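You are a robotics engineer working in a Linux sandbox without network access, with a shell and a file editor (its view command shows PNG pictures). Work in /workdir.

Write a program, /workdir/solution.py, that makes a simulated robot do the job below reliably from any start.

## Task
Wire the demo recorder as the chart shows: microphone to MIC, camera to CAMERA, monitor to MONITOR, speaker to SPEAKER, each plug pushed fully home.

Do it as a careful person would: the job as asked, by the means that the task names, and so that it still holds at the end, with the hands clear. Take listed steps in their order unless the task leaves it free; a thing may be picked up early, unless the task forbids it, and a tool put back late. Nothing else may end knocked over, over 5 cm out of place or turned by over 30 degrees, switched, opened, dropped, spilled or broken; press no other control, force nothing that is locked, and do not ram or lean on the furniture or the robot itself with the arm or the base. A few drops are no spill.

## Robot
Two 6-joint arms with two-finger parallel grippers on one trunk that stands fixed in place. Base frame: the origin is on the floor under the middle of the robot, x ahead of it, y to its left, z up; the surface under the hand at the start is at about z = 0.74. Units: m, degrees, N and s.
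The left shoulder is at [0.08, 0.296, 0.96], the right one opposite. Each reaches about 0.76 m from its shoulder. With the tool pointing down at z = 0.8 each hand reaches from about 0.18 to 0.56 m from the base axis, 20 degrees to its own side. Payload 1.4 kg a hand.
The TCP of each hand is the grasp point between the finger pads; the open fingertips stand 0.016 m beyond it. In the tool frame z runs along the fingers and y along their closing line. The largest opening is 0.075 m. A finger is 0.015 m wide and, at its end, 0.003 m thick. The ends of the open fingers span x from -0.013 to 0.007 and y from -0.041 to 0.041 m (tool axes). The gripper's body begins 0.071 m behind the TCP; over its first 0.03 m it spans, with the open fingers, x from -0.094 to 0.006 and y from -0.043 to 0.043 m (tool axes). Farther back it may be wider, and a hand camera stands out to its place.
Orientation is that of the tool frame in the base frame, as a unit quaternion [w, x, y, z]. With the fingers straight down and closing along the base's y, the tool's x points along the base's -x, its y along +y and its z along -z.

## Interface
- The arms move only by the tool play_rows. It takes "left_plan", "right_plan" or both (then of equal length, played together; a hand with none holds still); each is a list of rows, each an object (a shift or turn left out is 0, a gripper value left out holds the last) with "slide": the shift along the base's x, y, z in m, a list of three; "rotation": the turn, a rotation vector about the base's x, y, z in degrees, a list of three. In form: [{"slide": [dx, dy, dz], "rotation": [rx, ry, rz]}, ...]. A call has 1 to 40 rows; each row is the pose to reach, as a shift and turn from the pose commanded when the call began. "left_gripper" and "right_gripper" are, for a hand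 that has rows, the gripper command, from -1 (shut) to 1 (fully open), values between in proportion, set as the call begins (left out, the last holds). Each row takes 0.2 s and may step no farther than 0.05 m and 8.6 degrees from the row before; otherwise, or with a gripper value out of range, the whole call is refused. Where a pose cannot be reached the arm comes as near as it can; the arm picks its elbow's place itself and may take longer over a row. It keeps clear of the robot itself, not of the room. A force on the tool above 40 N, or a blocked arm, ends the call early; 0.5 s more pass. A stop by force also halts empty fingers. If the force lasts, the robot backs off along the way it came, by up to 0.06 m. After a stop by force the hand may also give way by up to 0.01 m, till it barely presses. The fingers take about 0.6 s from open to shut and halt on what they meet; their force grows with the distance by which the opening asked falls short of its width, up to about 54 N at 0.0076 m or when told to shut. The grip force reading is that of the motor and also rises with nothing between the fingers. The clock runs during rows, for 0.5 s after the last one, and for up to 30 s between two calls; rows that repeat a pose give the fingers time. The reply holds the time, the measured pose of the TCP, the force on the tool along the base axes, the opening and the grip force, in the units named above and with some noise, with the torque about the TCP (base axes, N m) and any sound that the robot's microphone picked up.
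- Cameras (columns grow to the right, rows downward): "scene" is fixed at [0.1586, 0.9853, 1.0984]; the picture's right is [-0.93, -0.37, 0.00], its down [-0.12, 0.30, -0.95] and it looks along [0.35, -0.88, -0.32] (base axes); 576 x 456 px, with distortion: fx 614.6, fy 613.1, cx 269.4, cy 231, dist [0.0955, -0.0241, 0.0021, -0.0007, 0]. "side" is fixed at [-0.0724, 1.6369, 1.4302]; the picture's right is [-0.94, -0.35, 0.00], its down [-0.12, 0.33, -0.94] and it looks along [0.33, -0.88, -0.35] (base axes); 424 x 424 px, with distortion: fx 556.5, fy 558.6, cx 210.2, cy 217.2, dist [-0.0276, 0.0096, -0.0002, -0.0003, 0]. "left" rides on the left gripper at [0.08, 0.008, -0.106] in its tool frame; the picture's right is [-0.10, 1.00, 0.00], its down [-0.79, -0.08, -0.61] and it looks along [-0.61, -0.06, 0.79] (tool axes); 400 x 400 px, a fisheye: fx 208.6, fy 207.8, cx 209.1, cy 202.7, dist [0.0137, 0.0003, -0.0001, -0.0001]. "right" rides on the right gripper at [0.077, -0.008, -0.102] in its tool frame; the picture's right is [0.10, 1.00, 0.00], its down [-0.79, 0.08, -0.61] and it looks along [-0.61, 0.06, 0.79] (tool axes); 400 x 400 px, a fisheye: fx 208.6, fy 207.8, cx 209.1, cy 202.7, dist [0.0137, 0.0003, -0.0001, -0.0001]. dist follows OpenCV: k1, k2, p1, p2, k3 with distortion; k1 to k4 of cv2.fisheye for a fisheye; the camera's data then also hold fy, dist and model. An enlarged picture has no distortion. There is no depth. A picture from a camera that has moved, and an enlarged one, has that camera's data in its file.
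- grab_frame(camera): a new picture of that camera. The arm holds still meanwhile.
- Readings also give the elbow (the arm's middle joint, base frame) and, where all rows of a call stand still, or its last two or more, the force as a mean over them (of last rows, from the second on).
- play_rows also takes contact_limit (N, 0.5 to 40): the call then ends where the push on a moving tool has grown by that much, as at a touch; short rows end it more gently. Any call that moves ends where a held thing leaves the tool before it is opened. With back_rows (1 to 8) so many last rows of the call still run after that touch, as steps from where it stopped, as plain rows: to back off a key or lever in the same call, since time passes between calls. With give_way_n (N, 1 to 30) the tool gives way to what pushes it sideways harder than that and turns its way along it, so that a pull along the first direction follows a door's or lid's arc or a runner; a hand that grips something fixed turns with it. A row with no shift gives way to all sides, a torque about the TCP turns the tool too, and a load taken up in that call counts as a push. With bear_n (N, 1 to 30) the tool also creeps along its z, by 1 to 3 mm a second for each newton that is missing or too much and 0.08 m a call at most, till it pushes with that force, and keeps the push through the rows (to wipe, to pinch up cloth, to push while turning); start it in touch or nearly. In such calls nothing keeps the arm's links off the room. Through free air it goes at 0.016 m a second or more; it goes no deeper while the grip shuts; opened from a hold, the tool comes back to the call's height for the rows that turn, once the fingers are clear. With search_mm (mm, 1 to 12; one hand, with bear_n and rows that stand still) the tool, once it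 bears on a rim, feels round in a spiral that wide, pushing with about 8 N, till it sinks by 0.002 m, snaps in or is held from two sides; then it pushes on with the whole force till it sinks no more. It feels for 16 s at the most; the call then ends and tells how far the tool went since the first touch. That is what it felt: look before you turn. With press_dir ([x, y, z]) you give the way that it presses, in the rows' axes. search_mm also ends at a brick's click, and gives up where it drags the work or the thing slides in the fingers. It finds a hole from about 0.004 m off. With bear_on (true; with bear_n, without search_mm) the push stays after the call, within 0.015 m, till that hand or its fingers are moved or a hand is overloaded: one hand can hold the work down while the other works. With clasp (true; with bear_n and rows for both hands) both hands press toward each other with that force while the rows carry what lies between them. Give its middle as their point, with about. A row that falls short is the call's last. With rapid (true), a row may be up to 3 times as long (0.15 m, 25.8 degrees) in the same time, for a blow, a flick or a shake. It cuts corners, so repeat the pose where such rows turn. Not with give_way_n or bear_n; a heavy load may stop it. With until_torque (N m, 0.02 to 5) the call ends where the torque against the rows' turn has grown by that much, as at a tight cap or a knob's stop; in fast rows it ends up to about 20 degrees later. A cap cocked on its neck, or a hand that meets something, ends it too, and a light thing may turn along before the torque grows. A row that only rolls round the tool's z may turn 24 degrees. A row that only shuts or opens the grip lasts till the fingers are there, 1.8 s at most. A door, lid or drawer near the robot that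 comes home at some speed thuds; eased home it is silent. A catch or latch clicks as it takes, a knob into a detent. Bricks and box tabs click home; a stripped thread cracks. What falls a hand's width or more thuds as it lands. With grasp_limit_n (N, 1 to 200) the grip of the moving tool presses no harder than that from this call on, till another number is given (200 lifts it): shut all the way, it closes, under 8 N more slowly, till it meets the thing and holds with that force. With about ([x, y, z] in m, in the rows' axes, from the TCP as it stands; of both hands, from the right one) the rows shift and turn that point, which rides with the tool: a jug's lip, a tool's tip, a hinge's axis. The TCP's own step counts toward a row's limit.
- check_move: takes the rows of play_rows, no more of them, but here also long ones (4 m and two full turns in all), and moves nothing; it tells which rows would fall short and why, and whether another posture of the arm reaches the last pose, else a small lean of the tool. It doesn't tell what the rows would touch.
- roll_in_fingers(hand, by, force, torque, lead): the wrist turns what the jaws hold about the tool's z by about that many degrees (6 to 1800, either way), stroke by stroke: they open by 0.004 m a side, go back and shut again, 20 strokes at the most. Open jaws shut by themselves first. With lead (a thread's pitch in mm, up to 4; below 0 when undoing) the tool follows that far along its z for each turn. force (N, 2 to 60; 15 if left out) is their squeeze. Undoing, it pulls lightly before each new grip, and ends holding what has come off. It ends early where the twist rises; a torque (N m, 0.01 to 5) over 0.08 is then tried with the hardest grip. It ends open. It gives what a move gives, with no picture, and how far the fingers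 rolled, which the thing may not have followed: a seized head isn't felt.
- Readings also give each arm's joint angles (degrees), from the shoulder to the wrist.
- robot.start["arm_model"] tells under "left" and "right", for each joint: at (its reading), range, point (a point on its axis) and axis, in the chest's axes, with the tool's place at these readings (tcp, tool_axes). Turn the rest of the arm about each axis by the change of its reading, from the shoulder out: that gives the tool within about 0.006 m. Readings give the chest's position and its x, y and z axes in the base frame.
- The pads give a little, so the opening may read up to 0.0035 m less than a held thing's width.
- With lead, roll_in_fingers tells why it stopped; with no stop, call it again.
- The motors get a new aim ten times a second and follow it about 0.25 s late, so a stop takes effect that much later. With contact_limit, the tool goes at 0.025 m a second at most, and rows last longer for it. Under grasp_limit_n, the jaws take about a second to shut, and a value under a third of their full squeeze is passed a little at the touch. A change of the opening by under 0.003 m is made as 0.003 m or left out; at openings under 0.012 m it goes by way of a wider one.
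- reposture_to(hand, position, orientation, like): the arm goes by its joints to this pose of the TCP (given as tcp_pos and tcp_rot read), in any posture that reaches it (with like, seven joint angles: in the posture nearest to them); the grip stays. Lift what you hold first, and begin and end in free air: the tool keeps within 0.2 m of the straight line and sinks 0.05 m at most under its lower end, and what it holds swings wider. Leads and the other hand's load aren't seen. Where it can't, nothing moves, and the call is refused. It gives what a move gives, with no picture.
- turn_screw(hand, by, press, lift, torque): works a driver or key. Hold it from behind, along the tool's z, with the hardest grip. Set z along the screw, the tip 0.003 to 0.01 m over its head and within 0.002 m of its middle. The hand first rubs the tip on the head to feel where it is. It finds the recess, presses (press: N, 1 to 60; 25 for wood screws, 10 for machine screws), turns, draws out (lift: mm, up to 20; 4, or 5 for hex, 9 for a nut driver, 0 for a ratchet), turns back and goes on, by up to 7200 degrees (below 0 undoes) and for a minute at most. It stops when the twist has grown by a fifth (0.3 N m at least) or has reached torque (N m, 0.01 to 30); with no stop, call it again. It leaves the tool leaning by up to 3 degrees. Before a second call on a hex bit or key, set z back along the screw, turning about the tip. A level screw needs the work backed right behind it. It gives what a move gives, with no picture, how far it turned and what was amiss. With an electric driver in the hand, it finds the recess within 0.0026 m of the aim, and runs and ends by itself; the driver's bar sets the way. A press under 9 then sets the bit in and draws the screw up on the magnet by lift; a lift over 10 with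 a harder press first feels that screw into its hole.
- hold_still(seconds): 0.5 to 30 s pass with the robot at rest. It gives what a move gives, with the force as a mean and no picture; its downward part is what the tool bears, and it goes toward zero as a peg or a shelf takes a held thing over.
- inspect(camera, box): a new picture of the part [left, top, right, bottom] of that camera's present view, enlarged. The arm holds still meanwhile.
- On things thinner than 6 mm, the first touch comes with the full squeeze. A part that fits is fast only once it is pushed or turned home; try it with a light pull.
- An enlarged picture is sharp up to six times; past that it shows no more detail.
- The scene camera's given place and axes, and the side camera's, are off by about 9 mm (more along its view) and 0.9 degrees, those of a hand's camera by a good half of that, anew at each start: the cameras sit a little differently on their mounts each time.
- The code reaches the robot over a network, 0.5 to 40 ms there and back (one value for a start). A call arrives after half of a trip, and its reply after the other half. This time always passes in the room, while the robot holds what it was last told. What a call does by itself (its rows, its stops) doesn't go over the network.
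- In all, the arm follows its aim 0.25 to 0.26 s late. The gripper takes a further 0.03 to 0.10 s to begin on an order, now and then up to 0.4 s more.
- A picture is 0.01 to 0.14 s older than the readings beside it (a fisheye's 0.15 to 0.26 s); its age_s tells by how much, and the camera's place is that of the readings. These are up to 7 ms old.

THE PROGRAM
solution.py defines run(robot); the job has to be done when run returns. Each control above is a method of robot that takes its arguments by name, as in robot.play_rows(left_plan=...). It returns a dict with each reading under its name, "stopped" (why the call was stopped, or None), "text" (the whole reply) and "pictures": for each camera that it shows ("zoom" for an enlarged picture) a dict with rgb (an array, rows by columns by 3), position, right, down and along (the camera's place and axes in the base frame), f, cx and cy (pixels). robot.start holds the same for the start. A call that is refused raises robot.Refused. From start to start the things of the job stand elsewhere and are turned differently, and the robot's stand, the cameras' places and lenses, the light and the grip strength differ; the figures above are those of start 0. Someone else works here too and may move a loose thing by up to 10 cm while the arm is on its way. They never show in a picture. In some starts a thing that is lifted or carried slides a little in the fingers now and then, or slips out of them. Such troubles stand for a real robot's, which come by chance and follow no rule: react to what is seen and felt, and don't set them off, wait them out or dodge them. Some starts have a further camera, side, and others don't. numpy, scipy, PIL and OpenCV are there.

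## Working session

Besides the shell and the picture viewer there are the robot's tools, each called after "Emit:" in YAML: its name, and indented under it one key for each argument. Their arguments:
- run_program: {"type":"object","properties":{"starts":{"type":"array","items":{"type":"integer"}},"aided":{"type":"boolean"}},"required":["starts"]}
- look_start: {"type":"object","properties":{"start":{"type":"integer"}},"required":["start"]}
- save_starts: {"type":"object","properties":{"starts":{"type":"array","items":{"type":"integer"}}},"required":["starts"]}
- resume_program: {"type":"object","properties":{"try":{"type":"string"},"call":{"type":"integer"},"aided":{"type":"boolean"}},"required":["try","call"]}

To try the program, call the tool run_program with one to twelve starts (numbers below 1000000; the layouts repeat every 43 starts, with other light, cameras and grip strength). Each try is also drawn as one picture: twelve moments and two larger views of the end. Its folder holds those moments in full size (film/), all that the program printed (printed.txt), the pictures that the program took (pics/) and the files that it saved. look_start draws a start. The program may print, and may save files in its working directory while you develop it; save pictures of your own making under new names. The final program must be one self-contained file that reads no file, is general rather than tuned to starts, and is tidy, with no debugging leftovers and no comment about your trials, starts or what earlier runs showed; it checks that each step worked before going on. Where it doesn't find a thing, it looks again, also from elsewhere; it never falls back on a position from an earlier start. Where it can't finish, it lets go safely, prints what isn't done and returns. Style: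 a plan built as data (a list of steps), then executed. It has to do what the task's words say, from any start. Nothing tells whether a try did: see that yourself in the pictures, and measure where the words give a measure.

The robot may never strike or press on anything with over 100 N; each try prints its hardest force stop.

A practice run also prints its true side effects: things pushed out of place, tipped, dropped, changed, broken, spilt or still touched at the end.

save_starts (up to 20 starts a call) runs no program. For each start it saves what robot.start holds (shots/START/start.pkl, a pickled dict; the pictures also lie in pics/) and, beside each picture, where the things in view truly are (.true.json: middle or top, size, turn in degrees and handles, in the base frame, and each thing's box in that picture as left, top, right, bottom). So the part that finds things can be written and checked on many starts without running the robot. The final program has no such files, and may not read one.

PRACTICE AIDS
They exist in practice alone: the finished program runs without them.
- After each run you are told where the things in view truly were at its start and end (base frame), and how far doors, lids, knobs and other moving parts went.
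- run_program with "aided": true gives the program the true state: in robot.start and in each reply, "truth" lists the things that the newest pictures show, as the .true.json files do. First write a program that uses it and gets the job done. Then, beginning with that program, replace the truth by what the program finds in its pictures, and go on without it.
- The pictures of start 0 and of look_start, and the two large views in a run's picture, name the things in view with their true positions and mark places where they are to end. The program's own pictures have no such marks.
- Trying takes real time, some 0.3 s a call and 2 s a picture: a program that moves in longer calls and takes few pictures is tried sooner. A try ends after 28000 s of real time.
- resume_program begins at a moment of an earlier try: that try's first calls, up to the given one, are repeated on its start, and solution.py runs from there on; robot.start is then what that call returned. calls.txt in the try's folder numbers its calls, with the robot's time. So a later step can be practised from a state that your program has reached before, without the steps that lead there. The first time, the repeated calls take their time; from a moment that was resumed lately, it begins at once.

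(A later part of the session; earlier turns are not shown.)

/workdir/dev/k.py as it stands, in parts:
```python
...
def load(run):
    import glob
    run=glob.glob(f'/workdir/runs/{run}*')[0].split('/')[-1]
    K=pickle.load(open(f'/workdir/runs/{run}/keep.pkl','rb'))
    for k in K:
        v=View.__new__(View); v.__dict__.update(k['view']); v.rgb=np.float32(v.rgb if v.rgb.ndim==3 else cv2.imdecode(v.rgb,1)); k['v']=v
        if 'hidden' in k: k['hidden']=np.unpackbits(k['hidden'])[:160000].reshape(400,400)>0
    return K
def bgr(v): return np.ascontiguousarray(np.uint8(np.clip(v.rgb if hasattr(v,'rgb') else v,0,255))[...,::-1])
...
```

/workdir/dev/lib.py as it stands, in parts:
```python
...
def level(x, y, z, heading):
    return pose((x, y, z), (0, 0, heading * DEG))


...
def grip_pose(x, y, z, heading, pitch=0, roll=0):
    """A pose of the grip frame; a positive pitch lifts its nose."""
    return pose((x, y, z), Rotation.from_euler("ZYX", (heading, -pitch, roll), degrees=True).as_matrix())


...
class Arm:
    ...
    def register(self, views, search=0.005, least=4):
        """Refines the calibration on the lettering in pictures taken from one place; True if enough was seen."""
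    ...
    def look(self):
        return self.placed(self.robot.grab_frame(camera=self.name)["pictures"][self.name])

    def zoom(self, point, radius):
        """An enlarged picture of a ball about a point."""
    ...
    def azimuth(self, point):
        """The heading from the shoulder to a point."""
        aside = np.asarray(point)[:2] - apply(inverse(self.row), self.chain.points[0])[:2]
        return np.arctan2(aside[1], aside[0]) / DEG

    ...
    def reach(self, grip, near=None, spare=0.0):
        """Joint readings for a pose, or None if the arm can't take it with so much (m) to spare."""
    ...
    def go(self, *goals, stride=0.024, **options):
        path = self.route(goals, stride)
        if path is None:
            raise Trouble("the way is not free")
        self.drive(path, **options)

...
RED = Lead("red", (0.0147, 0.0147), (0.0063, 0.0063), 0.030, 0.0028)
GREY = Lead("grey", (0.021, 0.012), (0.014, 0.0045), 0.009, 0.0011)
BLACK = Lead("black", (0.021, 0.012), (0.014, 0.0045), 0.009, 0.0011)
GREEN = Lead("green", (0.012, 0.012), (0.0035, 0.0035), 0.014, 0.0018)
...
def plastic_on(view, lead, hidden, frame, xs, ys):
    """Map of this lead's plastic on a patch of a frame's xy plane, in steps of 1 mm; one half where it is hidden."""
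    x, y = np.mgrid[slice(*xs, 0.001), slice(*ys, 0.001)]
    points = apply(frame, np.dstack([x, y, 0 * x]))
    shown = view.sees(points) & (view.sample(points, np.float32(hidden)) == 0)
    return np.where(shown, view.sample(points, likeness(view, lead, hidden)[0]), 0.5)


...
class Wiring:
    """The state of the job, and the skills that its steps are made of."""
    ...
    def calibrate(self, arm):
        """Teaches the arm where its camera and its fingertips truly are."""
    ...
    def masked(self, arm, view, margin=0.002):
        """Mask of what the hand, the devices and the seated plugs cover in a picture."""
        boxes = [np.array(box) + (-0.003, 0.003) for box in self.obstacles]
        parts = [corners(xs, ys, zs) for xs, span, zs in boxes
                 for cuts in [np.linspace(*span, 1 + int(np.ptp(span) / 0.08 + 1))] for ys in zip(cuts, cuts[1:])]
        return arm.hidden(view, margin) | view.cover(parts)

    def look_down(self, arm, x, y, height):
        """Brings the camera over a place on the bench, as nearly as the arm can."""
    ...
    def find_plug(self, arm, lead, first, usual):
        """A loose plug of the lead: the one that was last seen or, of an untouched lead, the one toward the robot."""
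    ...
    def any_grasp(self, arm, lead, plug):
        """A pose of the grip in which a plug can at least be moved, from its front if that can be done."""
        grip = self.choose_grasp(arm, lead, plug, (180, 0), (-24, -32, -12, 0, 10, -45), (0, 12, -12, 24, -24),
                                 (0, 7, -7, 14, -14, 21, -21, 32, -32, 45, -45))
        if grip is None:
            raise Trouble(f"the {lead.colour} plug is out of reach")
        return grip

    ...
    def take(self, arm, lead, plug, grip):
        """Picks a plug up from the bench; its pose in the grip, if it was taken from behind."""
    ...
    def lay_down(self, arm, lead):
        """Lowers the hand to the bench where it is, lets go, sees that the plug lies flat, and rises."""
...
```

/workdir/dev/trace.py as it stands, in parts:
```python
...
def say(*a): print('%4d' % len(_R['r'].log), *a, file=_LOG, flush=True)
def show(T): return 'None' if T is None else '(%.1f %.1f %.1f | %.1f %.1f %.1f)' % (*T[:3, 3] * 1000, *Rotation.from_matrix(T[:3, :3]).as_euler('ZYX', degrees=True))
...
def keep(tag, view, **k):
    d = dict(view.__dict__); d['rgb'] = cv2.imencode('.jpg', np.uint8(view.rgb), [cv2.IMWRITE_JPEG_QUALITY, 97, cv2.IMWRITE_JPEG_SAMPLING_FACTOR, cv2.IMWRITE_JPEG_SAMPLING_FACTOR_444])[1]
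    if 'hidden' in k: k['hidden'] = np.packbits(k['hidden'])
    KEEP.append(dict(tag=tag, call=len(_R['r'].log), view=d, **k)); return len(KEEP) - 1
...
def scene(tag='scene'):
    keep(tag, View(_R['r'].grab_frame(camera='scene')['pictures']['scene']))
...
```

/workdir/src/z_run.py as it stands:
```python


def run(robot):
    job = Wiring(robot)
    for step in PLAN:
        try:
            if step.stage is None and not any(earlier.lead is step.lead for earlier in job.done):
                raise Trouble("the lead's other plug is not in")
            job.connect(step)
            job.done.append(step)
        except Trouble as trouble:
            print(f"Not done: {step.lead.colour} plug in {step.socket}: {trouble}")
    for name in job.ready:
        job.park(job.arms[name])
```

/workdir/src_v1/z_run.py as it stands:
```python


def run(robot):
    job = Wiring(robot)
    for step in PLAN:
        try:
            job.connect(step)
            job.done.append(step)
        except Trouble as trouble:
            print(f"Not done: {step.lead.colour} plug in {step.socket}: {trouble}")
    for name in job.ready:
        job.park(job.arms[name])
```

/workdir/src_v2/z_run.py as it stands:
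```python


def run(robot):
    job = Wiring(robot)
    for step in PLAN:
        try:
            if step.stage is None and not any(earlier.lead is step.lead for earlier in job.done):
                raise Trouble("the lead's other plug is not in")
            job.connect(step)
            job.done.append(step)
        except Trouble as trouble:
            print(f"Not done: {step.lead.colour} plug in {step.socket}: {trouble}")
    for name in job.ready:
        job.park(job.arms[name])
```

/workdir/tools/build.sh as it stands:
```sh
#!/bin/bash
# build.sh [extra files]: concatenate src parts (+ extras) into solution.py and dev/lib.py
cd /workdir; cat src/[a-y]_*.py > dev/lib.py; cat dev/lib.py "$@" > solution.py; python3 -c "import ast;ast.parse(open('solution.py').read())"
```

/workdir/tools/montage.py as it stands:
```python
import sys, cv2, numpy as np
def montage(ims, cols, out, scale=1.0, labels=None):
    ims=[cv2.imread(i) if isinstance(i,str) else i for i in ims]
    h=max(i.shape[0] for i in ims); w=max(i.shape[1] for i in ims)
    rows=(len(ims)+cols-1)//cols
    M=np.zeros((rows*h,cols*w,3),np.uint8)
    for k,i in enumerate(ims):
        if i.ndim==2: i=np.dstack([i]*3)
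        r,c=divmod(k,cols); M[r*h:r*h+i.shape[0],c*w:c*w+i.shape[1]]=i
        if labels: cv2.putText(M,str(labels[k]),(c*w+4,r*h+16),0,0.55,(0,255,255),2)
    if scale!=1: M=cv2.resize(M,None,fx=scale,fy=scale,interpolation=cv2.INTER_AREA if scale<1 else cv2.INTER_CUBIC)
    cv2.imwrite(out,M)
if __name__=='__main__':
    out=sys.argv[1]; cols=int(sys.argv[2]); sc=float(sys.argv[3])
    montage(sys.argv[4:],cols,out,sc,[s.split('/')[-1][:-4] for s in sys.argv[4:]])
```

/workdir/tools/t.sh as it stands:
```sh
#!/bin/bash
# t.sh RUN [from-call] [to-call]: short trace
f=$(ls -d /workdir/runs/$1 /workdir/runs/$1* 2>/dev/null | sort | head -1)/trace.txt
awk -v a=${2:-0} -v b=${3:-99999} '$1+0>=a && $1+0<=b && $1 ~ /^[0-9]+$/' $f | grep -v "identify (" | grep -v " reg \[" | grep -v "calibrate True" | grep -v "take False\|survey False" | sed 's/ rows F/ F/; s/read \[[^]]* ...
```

```bash
cd /workdir; cat > dev/e7.py <<'E'

# experiment: overview pictures + lifting one of two crossing leads
import os
START = int(os.getcwd().split('start')[-1]); LAY = START % 43
CROSS = {'left': (3,22,23,25,27,30,34,37,40), 'right': (1,5,6,9,13,15,18,19,21,22,25,41)}
def overview(job, arm, tag):
    job.look_down(arm, 0.07, 0.41 * arm.side, 0.22)
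    v = arm.look(); ok = arm.register([v]); keep(tag, v, hidden=job.masked(arm, v), side=arm.side); say(' overview', ok, show(arm.grip))
    for x in (-0.02, 0.19):
        v = arm.zoom((x, 0.42 * arm.side, 0), 0.14); keep(tag + 'z', v, hidden=job.masked(arm, v), side=arm.side)
def lift(self, arm, lead, lane):
    plug = self.find_plug(arm, lead, True, (-0.06, 0.39 * arm.side))
    grip = self.any_grasp(arm, lead, plug)
    x, y = plug[:2, 3]; rise = arm.side * max(arm.side * y, 0.36); lane *= arm.side
    way = []
    for place in ((x + 0.07, (y + rise) / 2, 0.13), ((x + 0.24) / 2 + 0.02, rise, 0.26), (0.18, rise, 0.36), (0.18, lane, 0.35), (0.12, lane, 0.24), (0.03, lane, 0.12), (-0.08, lane, 0.04)):
        poses = (level(*place, share * arm.azimuth(place)) @ grip_pose(-0.05 - back, 0, 0, 0, pitch)
                 for back in (0, 0.03, 0.06, 0.09) for pitch in (-24, -12, 0, 12, 24) for share in (0, 0.5, 1))
        way += itertools.islice((one for one in poses if arm.reach(one, spare=0.004) is not None), 1)
    say(' way', *[show(w) for w in way])
    self.take(arm, lead, plug, grip)
    arm.go(*way[:2], stride=0.016); scene('scene')
    arm.go(*way[2:3], stride=0.016); scene('scene')
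    arm.go(*way[3:5], stride=0.016); scene('scene')
    arm.go(*way[5:], stride=0.016)
    self.lay_down(arm, lead)
def _run(robot):
    job = Wiring(robot)
    for name, leads in (('left', (RED, GREY)), ('right', (BLACK, GREEN))):
        arm = job.arms[name]
        try:
            job.calibrate(arm); overview(job, arm, 'over')
            if LAY in CROSS[name]:
                lift(job, arm, leads[int(START // 43 % 2 == 0)], 0.51); overview(job, arm, 'after')
        except Trouble as t: say('TROUBLE', t)
E
tools/build.sh src/z_run.py dev/trace.py dev/e7.py
```

```text
(no output)
```

Emit:
run_program:
  starts: [3,22,23,25,27,30,34,37,40,6,9,18]

```text
start 3: the program ran to its end; ended at 108 s after 69 calls; force stops 0; side effects: none; picture: runs/031_start3/film.png
truly, at the start (base frame, m): red microphone lead middle [0.462, 0.396, 0.744]; red microphone plug middle [0.324, 0.348, 0.747], turned 99.0 degrees; red microphone plug middle [0.608, 0.394, 0.747], turned -81.0 degrees; grey video lead middle [0.595, 0.43, 0.744]; grey video plug middle [0.464, 0.393, 0.746], turned 95.0 degrees; grey video plug middle [0.73, 0.417, 0.746], turned -85.0 degrees; black video lead middle [0.619, -0.366, 0.743]; black video plug middle [0.487, -0.401, 0.746], turned 116.0 degrees; black video plug middle [0.728, -0.286, 0.746], turned -64.0 degrees; green speaker lead middle [0.57, -0.301, 0.743]; green speaker plug middle [0.433, -0.324, 0.746], turned 110.0 degrees; green speaker plug middle [0.688, -0.231, 0.746], turned -70.0 degrees
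truly, at the end (base frame, m): red microphone lead middle [0.462, 0.396, 0.744]; red microphone plug middle [0.324, 0.348, 0.747], turned 99.0 degrees; red microphone plug middle [0.608, 0.394, 0.748], turned -81.0 degrees; grey video lead middle [0.454, 0.57, 0.746]; grey video plug middle [0.324, 0.543, 0.75], turned 85.0 degrees; grey video plug middle [0.591, 0.567, 0.746], turned -74.0 degrees; black video lead middle [0.619, -0.366, 0.743]; black video plug middle [0.487, -0.401, 0.746], turned 116.0 degrees; black video plug middle [0.728, -0.286, 0.746], turned -64.0 degrees; green speaker lead middle [0.57, -0.301, 0.743]; green speaker plug middle [0.433, -0.324, 0.746], turned 110.0 degrees; green speaker plug middle [0.688, -0.231, 0.746], turned -70.0 degrees; mixing palette middle [0.654, -0.771, 0.929], turned -89.0 degrees; paint tube middle [0.804, -0.722, 0.938], turned -87.0 degrees; wiring chart middle [0.765, 0.118, 0.873], turned -99.0 degrees

start 22: the program ran to its end; ended at 144 s after 90 calls; force stops 0; side effects: none; picture: runs/031_start22/film.png
truly, at the start (base frame, m): red microphone lead middle [0.535, 0.367, 0.745]; red microphone plug middle [0.395, 0.321, 0.747], turned 98.0 degrees; red microphone plug middle [0.681, 0.362, 0.747], turned -82.0 degrees; grey video lead middle [0.478, 0.368, 0.743]; grey video plug middle [0.345, 0.396, 0.746], turned 67.0 degrees; grey video plug middle [0.591, 0.293, 0.746], turned -113.0 degrees; black video lead middle [0.601, -0.456, 0.749]; black video plug middle [0.465, -0.461, 0.746], turned 102.0 degrees; black video plug middle [0.727, -0.405, 0.746], turned -78.0 degrees; green speaker lead middle [0.518, -0.439, 0.743]; green speaker plug middle [0.395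, -0.374, 0.746], turned 73.0 degrees
truly, at the end (base frame, m): red microphone lead middle [0.544, 0.304, 0.746]; red microphone plug middle [0.396, 0.297, 0.748], turned -72.0 degrees; red microphone plug middle [0.689, 0.338, 0.748], turned 89.0 degrees; grey video lead middle [0.453, 0.524, 0.747]; grey video plug middle [0.323, 0.497, 0.751], turned 86.0 degrees; grey video plug middle [0.589, 0.522, 0.746], turned -72.0 degrees; black video lead middle [0.602, -0.459, 0.746]; black video plug middle [0.465, -0.463, 0.746], turned 97.0 degrees; black video plug middle [0.727, -0.405, 0.746], turned -77.0 degrees; green speaker lead middle [0.456, -0.546, 0.744]; green speaker plug middle [0.325, -0.525, 0.746], turned 105.0 degrees; green speaker plug middle [0.592, -0.541, 0.746], turned -109.0 degrees; mixing palette middle [0.654, -0.821, 0.929], turned -89.0 degrees; wiring chart middle [0.761, 0.078, 0.873], turned -98.0 degrees

start 23: the program ran to its end; ended at 111 s after 69 calls; force stops 0; side effects: none; picture: runs/031_start23/film.png
truly, at the start (base frame, m): red microphone lead middle [0.643, 0.354, 0.744]; red microphone plug middle [0.5, 0.32, 0.747], turned 94.0 degrees; red microphone plug middle [0.788, 0.337, 0.747], turned -86.0 degrees; grey video lead middle [0.516, 0.376, 0.744]; grey video plug middle [0.385, 0.34, 0.746], turned 94.0 degrees; grey video plug middle [0.651, 0.361, 0.746], turned -86.0 degrees; black video lead middle [0.591, -0.55, 0.743]; black video plug middle [0.458, -0.526, 0.746], turned 90.0 degrees; black video plug middle [0.725, -0.524, 0.746], turned -90.0 degrees; green speaker lead middle [0.572, -0.374, 0.743]; green speaker plug middle [0.435, -0.387, 0.746], turned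 106.0 degrees; green speaker plug middle [0.696, -0.312, 0.746], turned -74.0 degrees
truly, at the end (base frame, m): red microphone lead middle [0.643, 0.354, 0.744]; red microphone plug middle [0.5, 0.32, 0.748], turned 94.0 degrees; red microphone plug middle [0.788, 0.338, 0.748], turned -86.0 degrees; grey video lead middle [0.498, 0.474, 0.746]; grey video plug middle [0.369, 0.446, 0.75], turned 87.0 degrees; grey video plug middle [0.634, 0.466, 0.746], turned -78.0 degrees; black video lead middle [0.591, -0.55, 0.743]; black video plug middle [0.458, -0.526, 0.746], turned 90.0 degrees; black video plug middle [0.725, -0.524, 0.746], turned -90.0 degrees; green speaker lead middle [0.572, -0.374, 0.743]; green speaker plug middle [0.435, -0.387, 0.746], turned 106.0 degrees; green speaker plug middle [0.696, -0.312, 0.746], turned -74.0 degrees

start 25: the program ran to its end; ended at 129 s after 81 calls; force stops 0; side effects: none; picture: runs/031_start25/film.png
truly, at the start (base frame, m): red microphone lead middle [0.635, 0.415, 0.745]; red microphone plug middle [0.49, 0.417, 0.747], turned 80.0 degrees; red microphone plug middle [0.769, 0.361, 0.747], turned -101.0 degrees; grey video lead middle [0.612, 0.416, 0.744]; grey video plug middle [0.491, 0.35, 0.746], turned 110.0 degrees; grey video plug middle [0.746, 0.446, 0.747], turned -62.0 degrees; black video lead middle [0.599, -0.345, 0.743]; black video plug middle [0.474, -0.292, 0.746], turned 78.0 degrees; black video plug middle [0.735, -0.349, 0.746], turned -102.0 degrees; green speaker lead middle [0.522, -0.298, 0.748]; green speaker plug middle [0.387, -0.274, 0.746], turned 90.0 degrees; green speaker plug middle [0.659, -0.274, 0.746], turned -90.0 degrees
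truly, at the end (base frame, m): red microphone lead middle [0.635, 0.416, 0.744]; red microphone plug middle [0.49, 0.418, 0.748], turned 81.0 degrees; red microphone plug middle [0.769, 0.361, 0.748], turned -101.0 degrees; grey video lead middle [0.611, 0.414, 0.746]; grey video plug middle [0.488, 0.352, 0.746], turned 102.0 degrees; grey video plug middle [0.746, 0.446, 0.746], turned -62.0 degrees; black video lead middle [0.599, -0.345, 0.743]; black video plug middle [0.474, -0.292, 0.746], turned 78.0 degrees; black video plug middle [0.735, -0.349, 0.746], turned -102.0 degrees; green speaker lead middle [0.502, -0.479, 0.748]; green speaker plug middle [0.371, -0.468, 0.746], turned 118.0 degrees; green speaker plug middle [0.642, -0.481, 0.746], turned -104.0 degrees; mixing palette middle [0.704, -0.771, 0.929], turned -89.0 degrees

start 27: the program ran to its end; ended at 117 s after 72 calls; force stops 0; side effects: none; picture: runs/031_start27/film.png
truly, at the start (base frame, m): red microphone lead middle [0.562, 0.409, 0.746]; red microphone plug middle [0.429, 0.354, 0.747], turned 102.0 degrees; red microphone plug middle [0.711, 0.413, 0.747], turned -78.0 degrees; grey video lead middle [0.649, 0.379, 0.743]; grey video plug middle [0.513, 0.385, 0.746], turned 76.0 degrees; grey video plug middle [0.773, 0.322, 0.746], turned -104.0 degrees; black video lead middle [0.487, -0.425, 0.743]; black video plug middle [0.359, -0.38, 0.746], turned 81.0 degrees; black video plug middle [0.623, -0.42, 0.746], turned -99.0 degrees; green speaker lead middle [0.53, -0.316, 0.743]; green speaker plug middle [0.417, -0.237, 0.746], turned 65.0 degrees; green speaker plug middle [0.664, -0.35, 0.746], turned -115.0 degrees
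truly, at the end (base frame, m): red microphone lead middle [0.569, 0.432, 0.745]; red microphone plug middle [0.434, 0.387, 0.748], turned 99.0 degrees; red microphone plug middle [0.716, 0.413, 0.748], turned -90.0 degrees; grey video lead middle [0.496, 0.564, 0.747]; grey video plug middle [0.366, 0.543, 0.751], turned 83.0 degrees; grey video plug middle [0.631, 0.552, 0.746], turned -78.0 degrees; black video lead middle [0.487, -0.425, 0.743]; black video plug middle [0.359, -0.38, 0.746], turned 81.0 degrees; black video plug middle [0.623, -0.42, 0.746], turned -99.0 degrees; green speaker lead middle [0.53, -0.316, 0.743]; green speaker plug middle [0.417, -0.237, 0.746], turned 65.0 degrees; green speaker plug middle [0.664, -0.35, 0.746], turned -115.0 degrees

start 30: the program ran to its end; ended at 114 s after 70 calls; force stops 0; side effects: none; picture: runs/031_start30/film.png
truly, at the start (base frame, m): red microphone lead middle [0.536, 0.461, 0.744]; red microphone plug middle [0.413, 0.386, 0.747], turned 115.0 degrees; red microphone plug middle [0.678, 0.483, 0.747], turned -67.0 degrees; grey video lead middle [0.594, 0.468, 0.745]; grey video plug middle [0.46, 0.481, 0.746], turned 69.0 degrees; grey video plug middle [0.717, 0.41, 0.746], turned -104.0 degrees; black video lead middle [0.585, -0.34, 0.743]; black video plug middle [0.45, -0.327, 0.746], turned 95.0 degrees; black video plug middle [0.716, -0.302, 0.746], turned -85.0 degrees; green speaker lead middle [0.458, -0.39, 0.743]; green speaker plug middle [0.34, -0.318, 0.746], turned 69.0 degrees; green speaker plug middle [0.594, -0.414, 0.746], turned -111.0 degrees
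truly, at the end (base frame, m): red microphone lead middle [0.553, 0.441, 0.744]; red microphone plug middle [0.416, 0.38, 0.748], turned 99.0 degrees; red microphone plug middle [0.697, 0.486, 0.748], turned -58.0 degrees; grey video lead middle [0.455, 0.57, 0.746]; grey video plug middle [0.323, 0.545, 0.75], turned 86.0 degrees; grey video plug middle [0.591, 0.567, 0.746], turned -72.0 degrees; black video lead middle [0.585, -0.34, 0.743]; black video plug middle [0.45, -0.327, 0.746], turned 95.0 degrees; black video plug middle [0.716, -0.302, 0.746], turned -85.0 degrees; green speaker lead middle [0.458, -0.39, 0.743]; green speaker plug middle [0.34, -0.318, 0.746], turned 69.0 degrees; green speaker plug middle [0.594, -0.414, 0.746], turned -111.0 degrees; mixing palette middle [0.654, -0.771, 0.929], turned -89.0 degrees; paint tube middle [0.804, -0.722, 0.938], turned -87.0 degrees

start 34: the program ran to its end; ended at 117 s after 71 calls; force stops 0; side effects: none; picture: runs/031_start34/film.png
truly, at the start (base frame, m): red microphone lead middle [0.51, 0.411, 0.749]; red microphone plug middle [0.38, 0.345, 0.747], turned 107.0 degrees; red microphone plug middle [0.655, 0.43, 0.747], turned -73.0 degrees; grey video lead middle [0.587, 0.48, 0.743]; grey video plug middle [0.467, 0.414, 0.746], turned 108.0 degrees; grey video plug middle [0.722, 0.496, 0.746], turned -72.0 degrees; black video lead middle [0.607, -0.283, 0.748]; black video plug middle [0.474, -0.251, 0.746], turned 87.0 degrees; black video plug middle [0.741, -0.264, 0.746], turned -93.0 degrees; green speaker lead middle [0.5, -0.327, 0.743]; green speaker plug middle [0.365, -0.297, 0.746], turned 88.0 degrees; green speaker plug middle [0.637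, -0.307, 0.746], turned -92.0 degrees
truly, at the end (base frame, m): red microphone lead middle [0.388, 0.609, 0.758]; red microphone plug middle [0.269, 0.605, 0.698], turned 80.0 degrees; red microphone plug middle [0.532, 0.583, 0.748], turned -84.0 degrees; grey video lead middle [0.505, 0.63, 0.746]; grey video plug middle [0.379, 0.598, 0.75], turned 90.0 degrees; grey video plug middle [0.638, 0.611, 0.746], turned -88.0 degrees; black video lead middle [0.607, -0.283, 0.748]; black video plug middle [0.474, -0.251, 0.746], turned 87.0 degrees; black video plug middle [0.741, -0.264, 0.746], turned -93.0 degrees; green speaker lead middle [0.5, -0.327, 0.743]; green speaker plug middle [0.365, -0.297, 0.746], turned 88.0 degrees; green speaker plug middle [0.637, -0.307, 0.746], turned -92.0 degrees

start 37: the program ran to its end; ended at 119 s after 70 calls; force stops 0; side effects: none; picture: runs/031_start37/film.png
truly, at the start (base frame, m): red microphone lead middle [0.591, 0.556, 0.744]; red microphone plug middle [0.446, 0.541, 0.747], turned 86.0 degrees; red microphone plug middle [0.731, 0.517, 0.747], turned -96.0 degrees; grey video lead middle [0.469, 0.523, 0.75]; grey video plug middle [0.362, 0.44, 0.746], turned 117.0 degrees; grey video plug middle [0.6, 0.561, 0.746], turned -63.0 degrees; black video lead middle [0.493, -0.321, 0.743]; black video plug middle [0.358, -0.329, 0.746], turned 104.0 degrees; black video plug middle [0.616, -0.263, 0.746], turned -76.0 degrees; green speaker lead middle [0.47, -0.258, 0.743]; green speaker plug middle [0.333, -0.247, 0.746], turned 96.0 degrees; green speaker plug middle [0.603, -0.219, 0.746], turned -84.0 degrees
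truly, at the end (base frame, m): red microphone lead middle [0.591, 0.556, 0.744]; red microphone plug middle [0.446, 0.541, 0.748], turned 86.0 degrees; red microphone plug middle [0.731, 0.517, 0.748], turned -96.0 degrees; grey video lead middle [0.449, 0.664, 0.746]; grey video plug middle [0.32, 0.646, 0.75], turned 84.0 degrees; grey video plug middle [0.582, 0.638, 0.746], turned -88.0 degrees; black video lead middle [0.493, -0.321, 0.743]; black video plug middle [0.358, -0.329, 0.746], turned 104.0 degrees; black video plug middle [0.616, -0.263, 0.746], turned -76.0 degrees; green speaker lead middle [0.47, -0.258, 0.743]; green speaker plug middle [0.333, -0.247, 0.746], turned 96.0 degrees; green speaker plug middle [0.603, -0.219, 0.746], turned -84.0 degrees; mixing palette middle [0.654, -0.671, 0.929], turned -89.0 degrees

start 40: the program ran to its end; ended at 109 s after 69 calls; force stops 0; side effects: none; picture: runs/031_start40/film.png
truly, at the start (base frame, m): red microphone lead middle [0.51, 0.532, 0.744]; red microphone plug middle [0.374, 0.477, 0.747], turned 102.0 degrees; red microphone plug middle [0.656, 0.537, 0.747], turned -78.0 degrees; grey video lead middle [0.587, 0.55, 0.75]; grey video plug middle [0.453, 0.573, 0.746], turned 70.0 degrees; grey video plug middle [0.704, 0.482, 0.746], turned -110.0 degrees; black video lead middle [0.565, -0.325, 0.743]; black video plug middle [0.429, -0.331, 0.746], turned 103.0 degrees; black video plug middle [0.689, -0.27, 0.746], turned -77.0 degrees; green speaker lead middle [0.573, -0.226, 0.743]; green speaker plug middle [0.437, -0.201, 0.746], turned 90.0 degrees; green speaker plug middle [0.709, -0.199, 0.746], turned -90.0 degrees; mixing palette middle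 [0.654, -0.671, 0.929], turned -89.0 degrees
truly, at the end (base frame, m): red microphone lead middle [0.51, 0.532, 0.744]; red microphone plug middle [0.374, 0.477, 0.748], turned 102.0 degrees; red microphone plug middle [0.656, 0.537, 0.747], turned -78.0 degrees; grey video lead middle [0.455, 0.663, 0.748]; grey video plug middle [0.321, 0.643, 0.748], turned 87.0 degrees; grey video plug middle [0.591, 0.644, 0.746], turned -84.0 degrees; black video lead middle [0.565, -0.325, 0.743]; black video plug middle [0.429, -0.331, 0.746], turned 103.0 degrees; black video plug middle [0.689, -0.27, 0.746], turned -77.0 degrees; green speaker lead middle [0.573, -0.226, 0.743]; green speaker plug middle [0.437, -0.201, 0.746], turned 90.0 degrees; green speaker plug middle [0.709, -0.199, 0.746], turned -90.0 degrees; mixing palette middle [0.654, -0.671, 0.929], turned -89.0 degrees

start 6: the program ran to its end; ended at 107 s after 67 calls; force stops 0; side effects: none; picture: runs/031_start6/film.png
truly, at the start (base frame, m): red microphone lead middle [0.498, 0.334, 0.744]; red microphone plug middle [0.352, 0.326, 0.747], turned 83.0 degrees; red microphone plug middle [0.638, 0.291, 0.747], turned -97.0 degrees; grey video lead middle [0.548, 0.418, 0.743]; grey video plug middle [0.413, 0.402, 0.746], turned 86.0 degrees; grey video plug middle [0.68, 0.382, 0.746], turned -94.0 degrees; black video lead middle [0.587, -0.439, 0.743]; black video plug middle [0.469, -0.371, 0.746], turned 71.0 degrees; black video plug middle [0.722, -0.458, 0.746], turned -109.0 degrees; green speaker lead middle [0.499, -0.368, 0.743]; green speaker plug middle [0.364, -0.344, 0.746], turned 91.0 degrees; green speaker plug middle [0.636, -0.339,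 0.746], turned -89.0 degrees
truly, at the end (base frame, m): red microphone lead middle [0.498, 0.334, 0.744]; red microphone plug middle [0.352, 0.326, 0.747], turned 83.0 degrees; red microphone plug middle [0.638, 0.291, 0.747], turned -97.0 degrees; grey video lead middle [0.548, 0.418, 0.743]; grey video plug middle [0.413, 0.402, 0.746], turned 86.0 degrees; grey video plug middle [0.68, 0.382, 0.746], turned -94.0 degrees; black video lead middle [0.595, -0.431, 0.743]; black video plug middle [0.504, -0.34, 0.746], turned 52.0 degrees; black video plug middle [0.722, -0.457, 0.746], turned -111.0 degrees; green speaker lead middle [0.453, -0.552, 0.744]; green speaker plug middle [0.588, -0.555, 0.746], turned -117.0 degrees; mixing palette middle [0.654, -0.821, 0.929], turned -89.0 degrees; paint tube middle [0.804, -0.772, 0.938], turned -87.0 degrees

start 9: the program ran to its end; ended at 93 s after 60 calls; force stops 0; side effects: dr green lead a is still touched; picture: runs/031_start9/film.png
truly, at the start (base frame, m): red microphone lead middle [0.589, 0.347, 0.744]; red microphone plug middle [0.449, 0.305, 0.747], turned 97.0 degrees; red microphone plug middle [0.734, 0.339, 0.747], turned -83.0 degrees; grey video lead middle [0.502, 0.409, 0.743]; grey video plug middle [0.373, 0.368, 0.746], turned 97.0 degrees; grey video plug middle [0.638, 0.399, 0.746], turned -83.0 degrees; black video lead middle [0.554, -0.441, 0.743]; black video plug middle [0.421, -0.413, 0.746], turned 89.0 degrees; black video plug middle [0.688, -0.419, 0.746], turned -91.0 degrees; green speaker lead middle [0.423, -0.403, 0.745]; green speaker plug middle [0.297, -0.349, 0.746], turned 77.0 degrees; green speaker plug middle [0.562, -0.407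, 0.746], turned -103.0 degrees; wiring chart middle [0.724, 0.01, 0.873], turned -90.0 degrees
truly, at the end (base frame, m): red microphone lead middle [0.589, 0.347, 0.744]; red microphone plug middle [0.449, 0.305, 0.747], turned 97.0 degrees; red microphone plug middle [0.734, 0.339, 0.747], turned -83.0 degrees; grey video lead middle [0.502, 0.409, 0.743]; grey video plug middle [0.373, 0.368, 0.746], turned 97.0 degrees; grey video plug middle [0.638, 0.399, 0.746], turned -83.0 degrees; black video lead middle [0.554, -0.441, 0.743]; black video plug middle [0.421, -0.412, 0.746], turned 87.0 degrees; black video plug middle [0.688, -0.419, 0.746], turned -91.0 degrees; green speaker lead middle [0.631, -0.447, 1.033]; green speaker plug middle [0.578, -0.428, 1.1], turned 92.0 degrees; green speaker plug middle [0.641, -0.447, 0.888], turned -143.0 degrees

start 18: the program ran to its end; ended at 117 s after 70 calls; force stops 0; side effects: none; picture: runs/031_start18/film.png
truly, at the start (base frame, m): red microphone lead middle [0.485, 0.447, 0.744]; red microphone plug middle [0.343, 0.413, 0.747], turned 93.0 degrees; red microphone plug middle [0.63, 0.429, 0.747], turned -87.0 degrees; grey video lead middle [0.567, 0.381, 0.743]; grey video plug middle [0.432, 0.364, 0.746], turned 86.0 degrees; grey video plug middle [0.698, 0.346, 0.746], turned -94.0 degrees; black video lead middle [0.568, -0.331, 0.744]; black video plug middle [0.439, -0.29, 0.746], turned 83.0 degrees; black video plug middle [0.704, -0.321, 0.746], turned -97.0 degrees; green speaker lead middle [0.426, -0.28, 0.743]; green speaker plug middle [0.31, -0.205, 0.746], turned 68.0 degrees; green speaker plug middle [0.562, -0.307, 0.746], turned -112.0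 degrees
truly, at the end (base frame, m): red microphone lead middle [0.485, 0.447, 0.744]; red microphone plug middle [0.343, 0.413, 0.747], turned 93.0 degrees; red microphone plug middle [0.63, 0.429, 0.747], turned -87.0 degrees; grey video lead middle [0.567, 0.381, 0.743]; grey video plug middle [0.432, 0.364, 0.746], turned 86.0 degrees; grey video plug middle [0.698, 0.346, 0.746], turned -94.0 degrees; black video lead middle [0.575, -0.339, 0.743]; black video plug middle [0.457, -0.284, 0.746], turned 71.0 degrees; black video plug middle [0.705, -0.323, 0.746], turned -93.0 degrees; green speaker lead middle [0.452, -0.489, 0.745]; green speaker plug middle [0.32, -0.47, 0.746], turned 108.0 degrees; green speaker plug middle [0.588, -0.487, 0.746], turned -112.0 degrees; mixing palette middle [0.654, -0.771, 0.929], turned -89.0 degrees
```

```bash
cd /workdir; cat > dev/mv.py <<'E'
# mv.py cols scale crop run:sel[,sel] ... : montage over several runs (scene pictures cropped)
from k import *
ims=[];lab=[]
for a in sys.argv[3:]:
    run,sel=a.split(':'); K=load(run); sel=sel.split(',')
    for i,k in enumerate(K):
        if k['tag'] in sel or str(i) in sel:
            im=bgr(k['v'])
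            ims.append(cv2.resize(im[:, :456],(400,400),interpolation=cv2.INTER_AREA) if k['tag']=='scene' else im[::-1,::-1]); lab.append(f"{run[9:]} {i} {k['tag']}")
montage(ims,int(sys.argv[1]),'/workdir/out/m1.png',float(sys.argv[2]),lab)
E
python3 dev/mv.py 5 0.75 031_start34:over,scene,after 031_start22:over,scene,after 031_start6:over,after; grep -h "!!\|TROUBLE" runs/031_*/trace.txt
```

```text
  33 !! take the fingers did not get the plug
  33 TROUBLE the fingers did not get the plug
  60 !! go the way is not free
  60 TROUBLE the way is not free
```

View /workdir/out/m1.png

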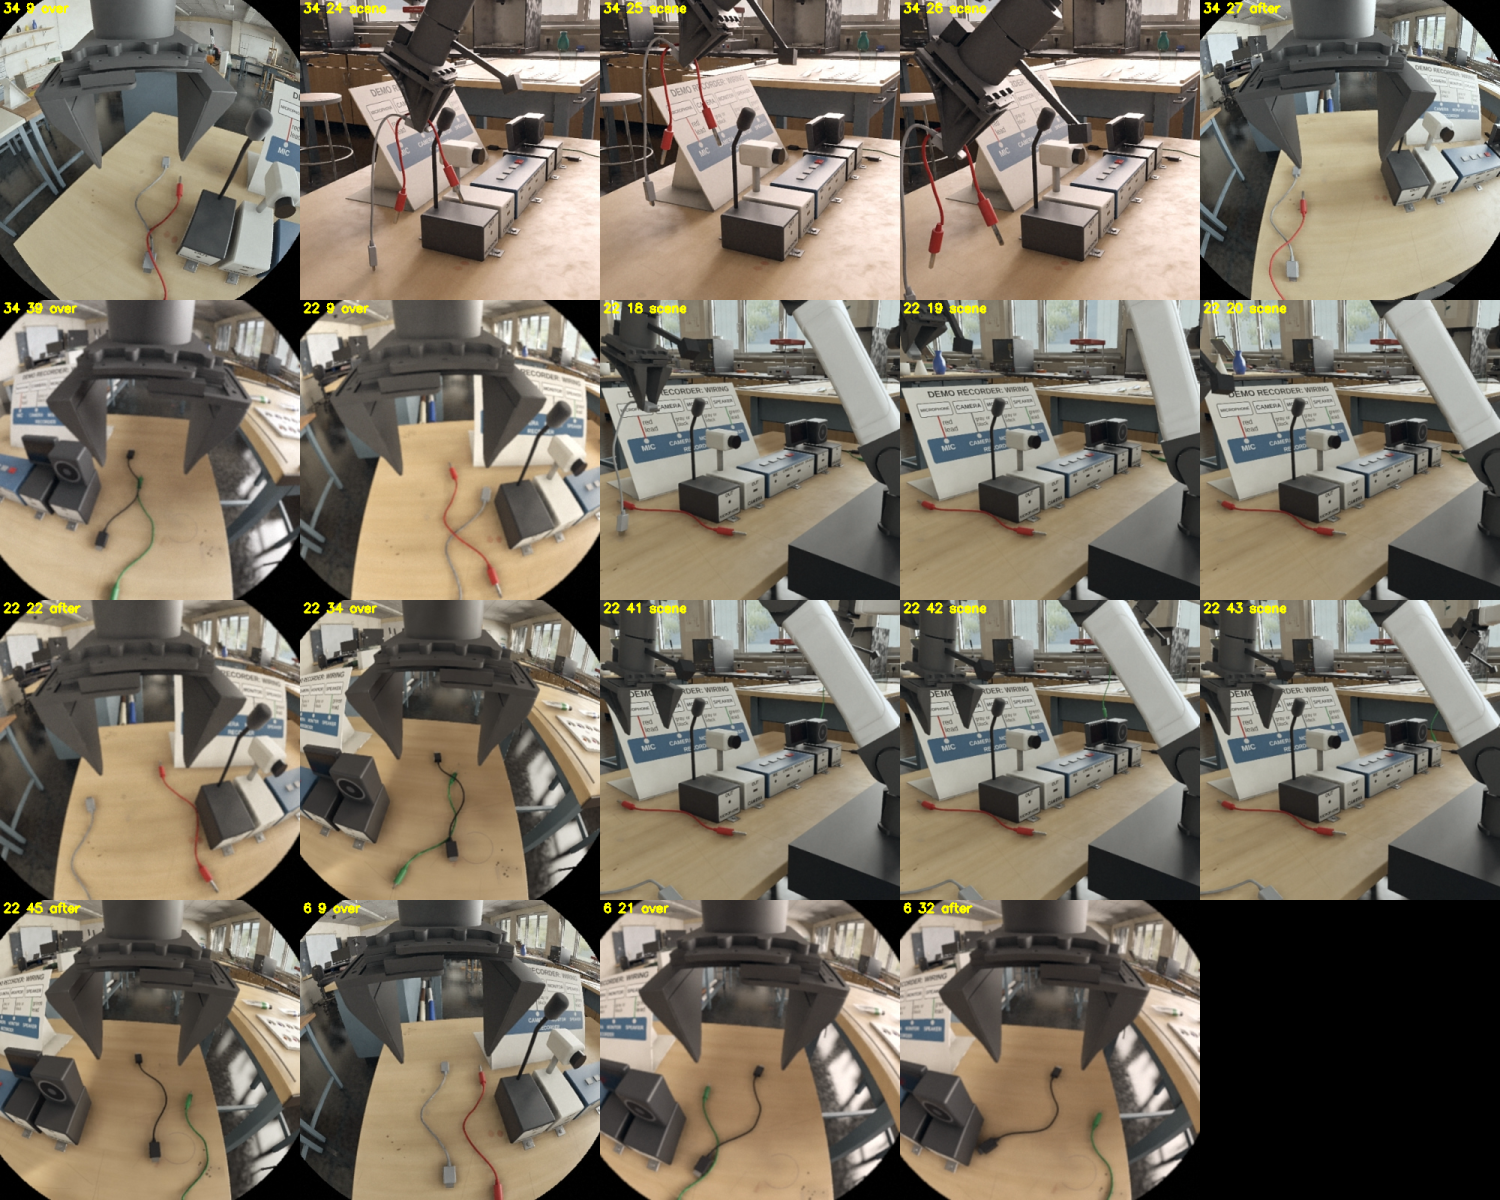

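```bash
cd /workdir
tools/t.sh 031_start25 22 34; cat > dev/t_over.py <<'E'
from k import *
import glob
L={'red':RED,'grey':GREY,'black':BLACK,'green':GREEN}
ims=[];lab=[]
for d in sorted(glob.glob('/workdir/runs/031_start*')):
    run=d.split('/')[-1]; K=load(run)
    for side,(a,b) in((1,('red','grey')),(-1,('black','green'))):
        Z=[k for k in K if k['tag']=='overz' and k['side']==side]
        if not Z: continue
        fr=level(0,0.42*side,0.003,0); xs,ys=(-0.15,0.33),(-0.16,0.16)
        M=[]
        for c in(a,b):
            m=[plastic_on(k['v'],L[c],k['hidden'],fr,xs,ys) for k in Z]
            M.append(np.where(m[0]==0.5,m[1],m[0]))
        im=np.uint8(np.dstack([M[1],M[1],M[0]])*255)[::-1,::-1]
        ims.append(np.ascontiguousarray(im)); lab.append(run[9:]+a[:1])
montage(ims,8,'/workdir/out/m1.png',0.6,lab)
E
python3 dev/t_over.py
```

```text
 24 spot#12 [('0.63', '-17 311 180')]
 26 spot#13 [('0.75', '-9 314 -160')]
 27 plug (-8.6 314.8 5.8 | -160.9 -2.7 -0.6)
 27 way (11.4 337.4 130.0 | 0.0 24.0 0.0) (85.7 360.0 260.0 | 0.0 0.0 0.0) (130.0 360.0 360.0 | 0.0 -24.0 0.0) (131.1 499.4 350.0 | 12.3 -24.0 0.0) (7
 30 fit#17 take (-7.9 314.1 5.9 | -160.6 -0.5 0.0) q 0.95 rel (-0.5 1.0 -0.1 | 0.4 -0.5 0.0)
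 33 !! take the fingers did not get the plug
 33 TROUBLE the fingers did not get the plug
```

View /workdir/out/m1.png

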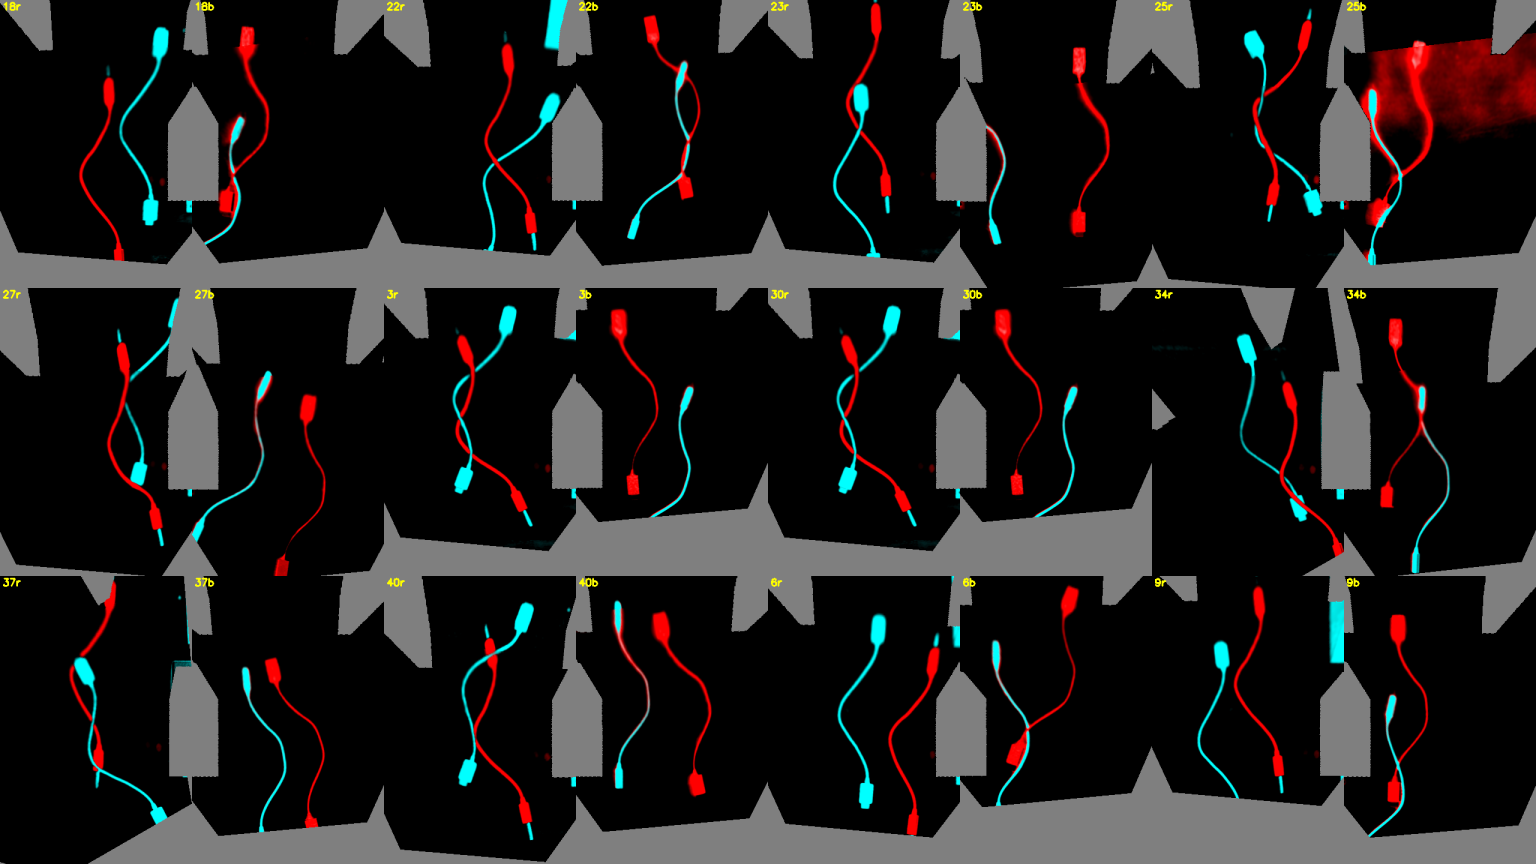

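```bash
cd /workdir; sed -i "s#run=glob.glob(f'/workdir/runs/{run}\*')\[0\]#run=sorted(glob.glob(f'/workdir/runs/{run}*'))[0]#" dev/k.py; python3 - <<'E'
import pickle,numpy as np
L=pickle.load(open('/workdir/runs/031_start25/log.pkl','rb'))
for i in range(27,34):
    n,k,r=L[i]; print(i+1,n,k.get('left_gripper'),r.get('left_width'),r.get('left_finger_force'),r.get('left_force'),r.get('left_tcp_pos'),r.get('stopped'))
E
python3 dev/mv.py 3 1 031_start25:13,14,17
```

```text
28 play_rows -0.013333333333333197 0.0371 0.1 [0.5, 0.5, 2.4] [0.4821, 0.3561, 0.7925] None
29 grab_frame None None None None None None
30 inspect None None None None None None
31 play_rows None 0.0371 0.6 [-2.0, 1.0, 6.0] [0.4832, 0.3564, 0.7616] None
32 play_rows -1.0 0.0353 54.7 [-2.7, -0.2, 5.3] [0.4836, 0.3563, 0.7617] None
33 play_rows None 0.0349 55.1 [-0.5, -0.1, -3.4] [0.4833, 0.3546, 0.7948] None
34 play_rows 1.0 0.0749 0.1 [0.1, -1.5, -2.4] [0.2467, 0.4194, 0.9633] None
```

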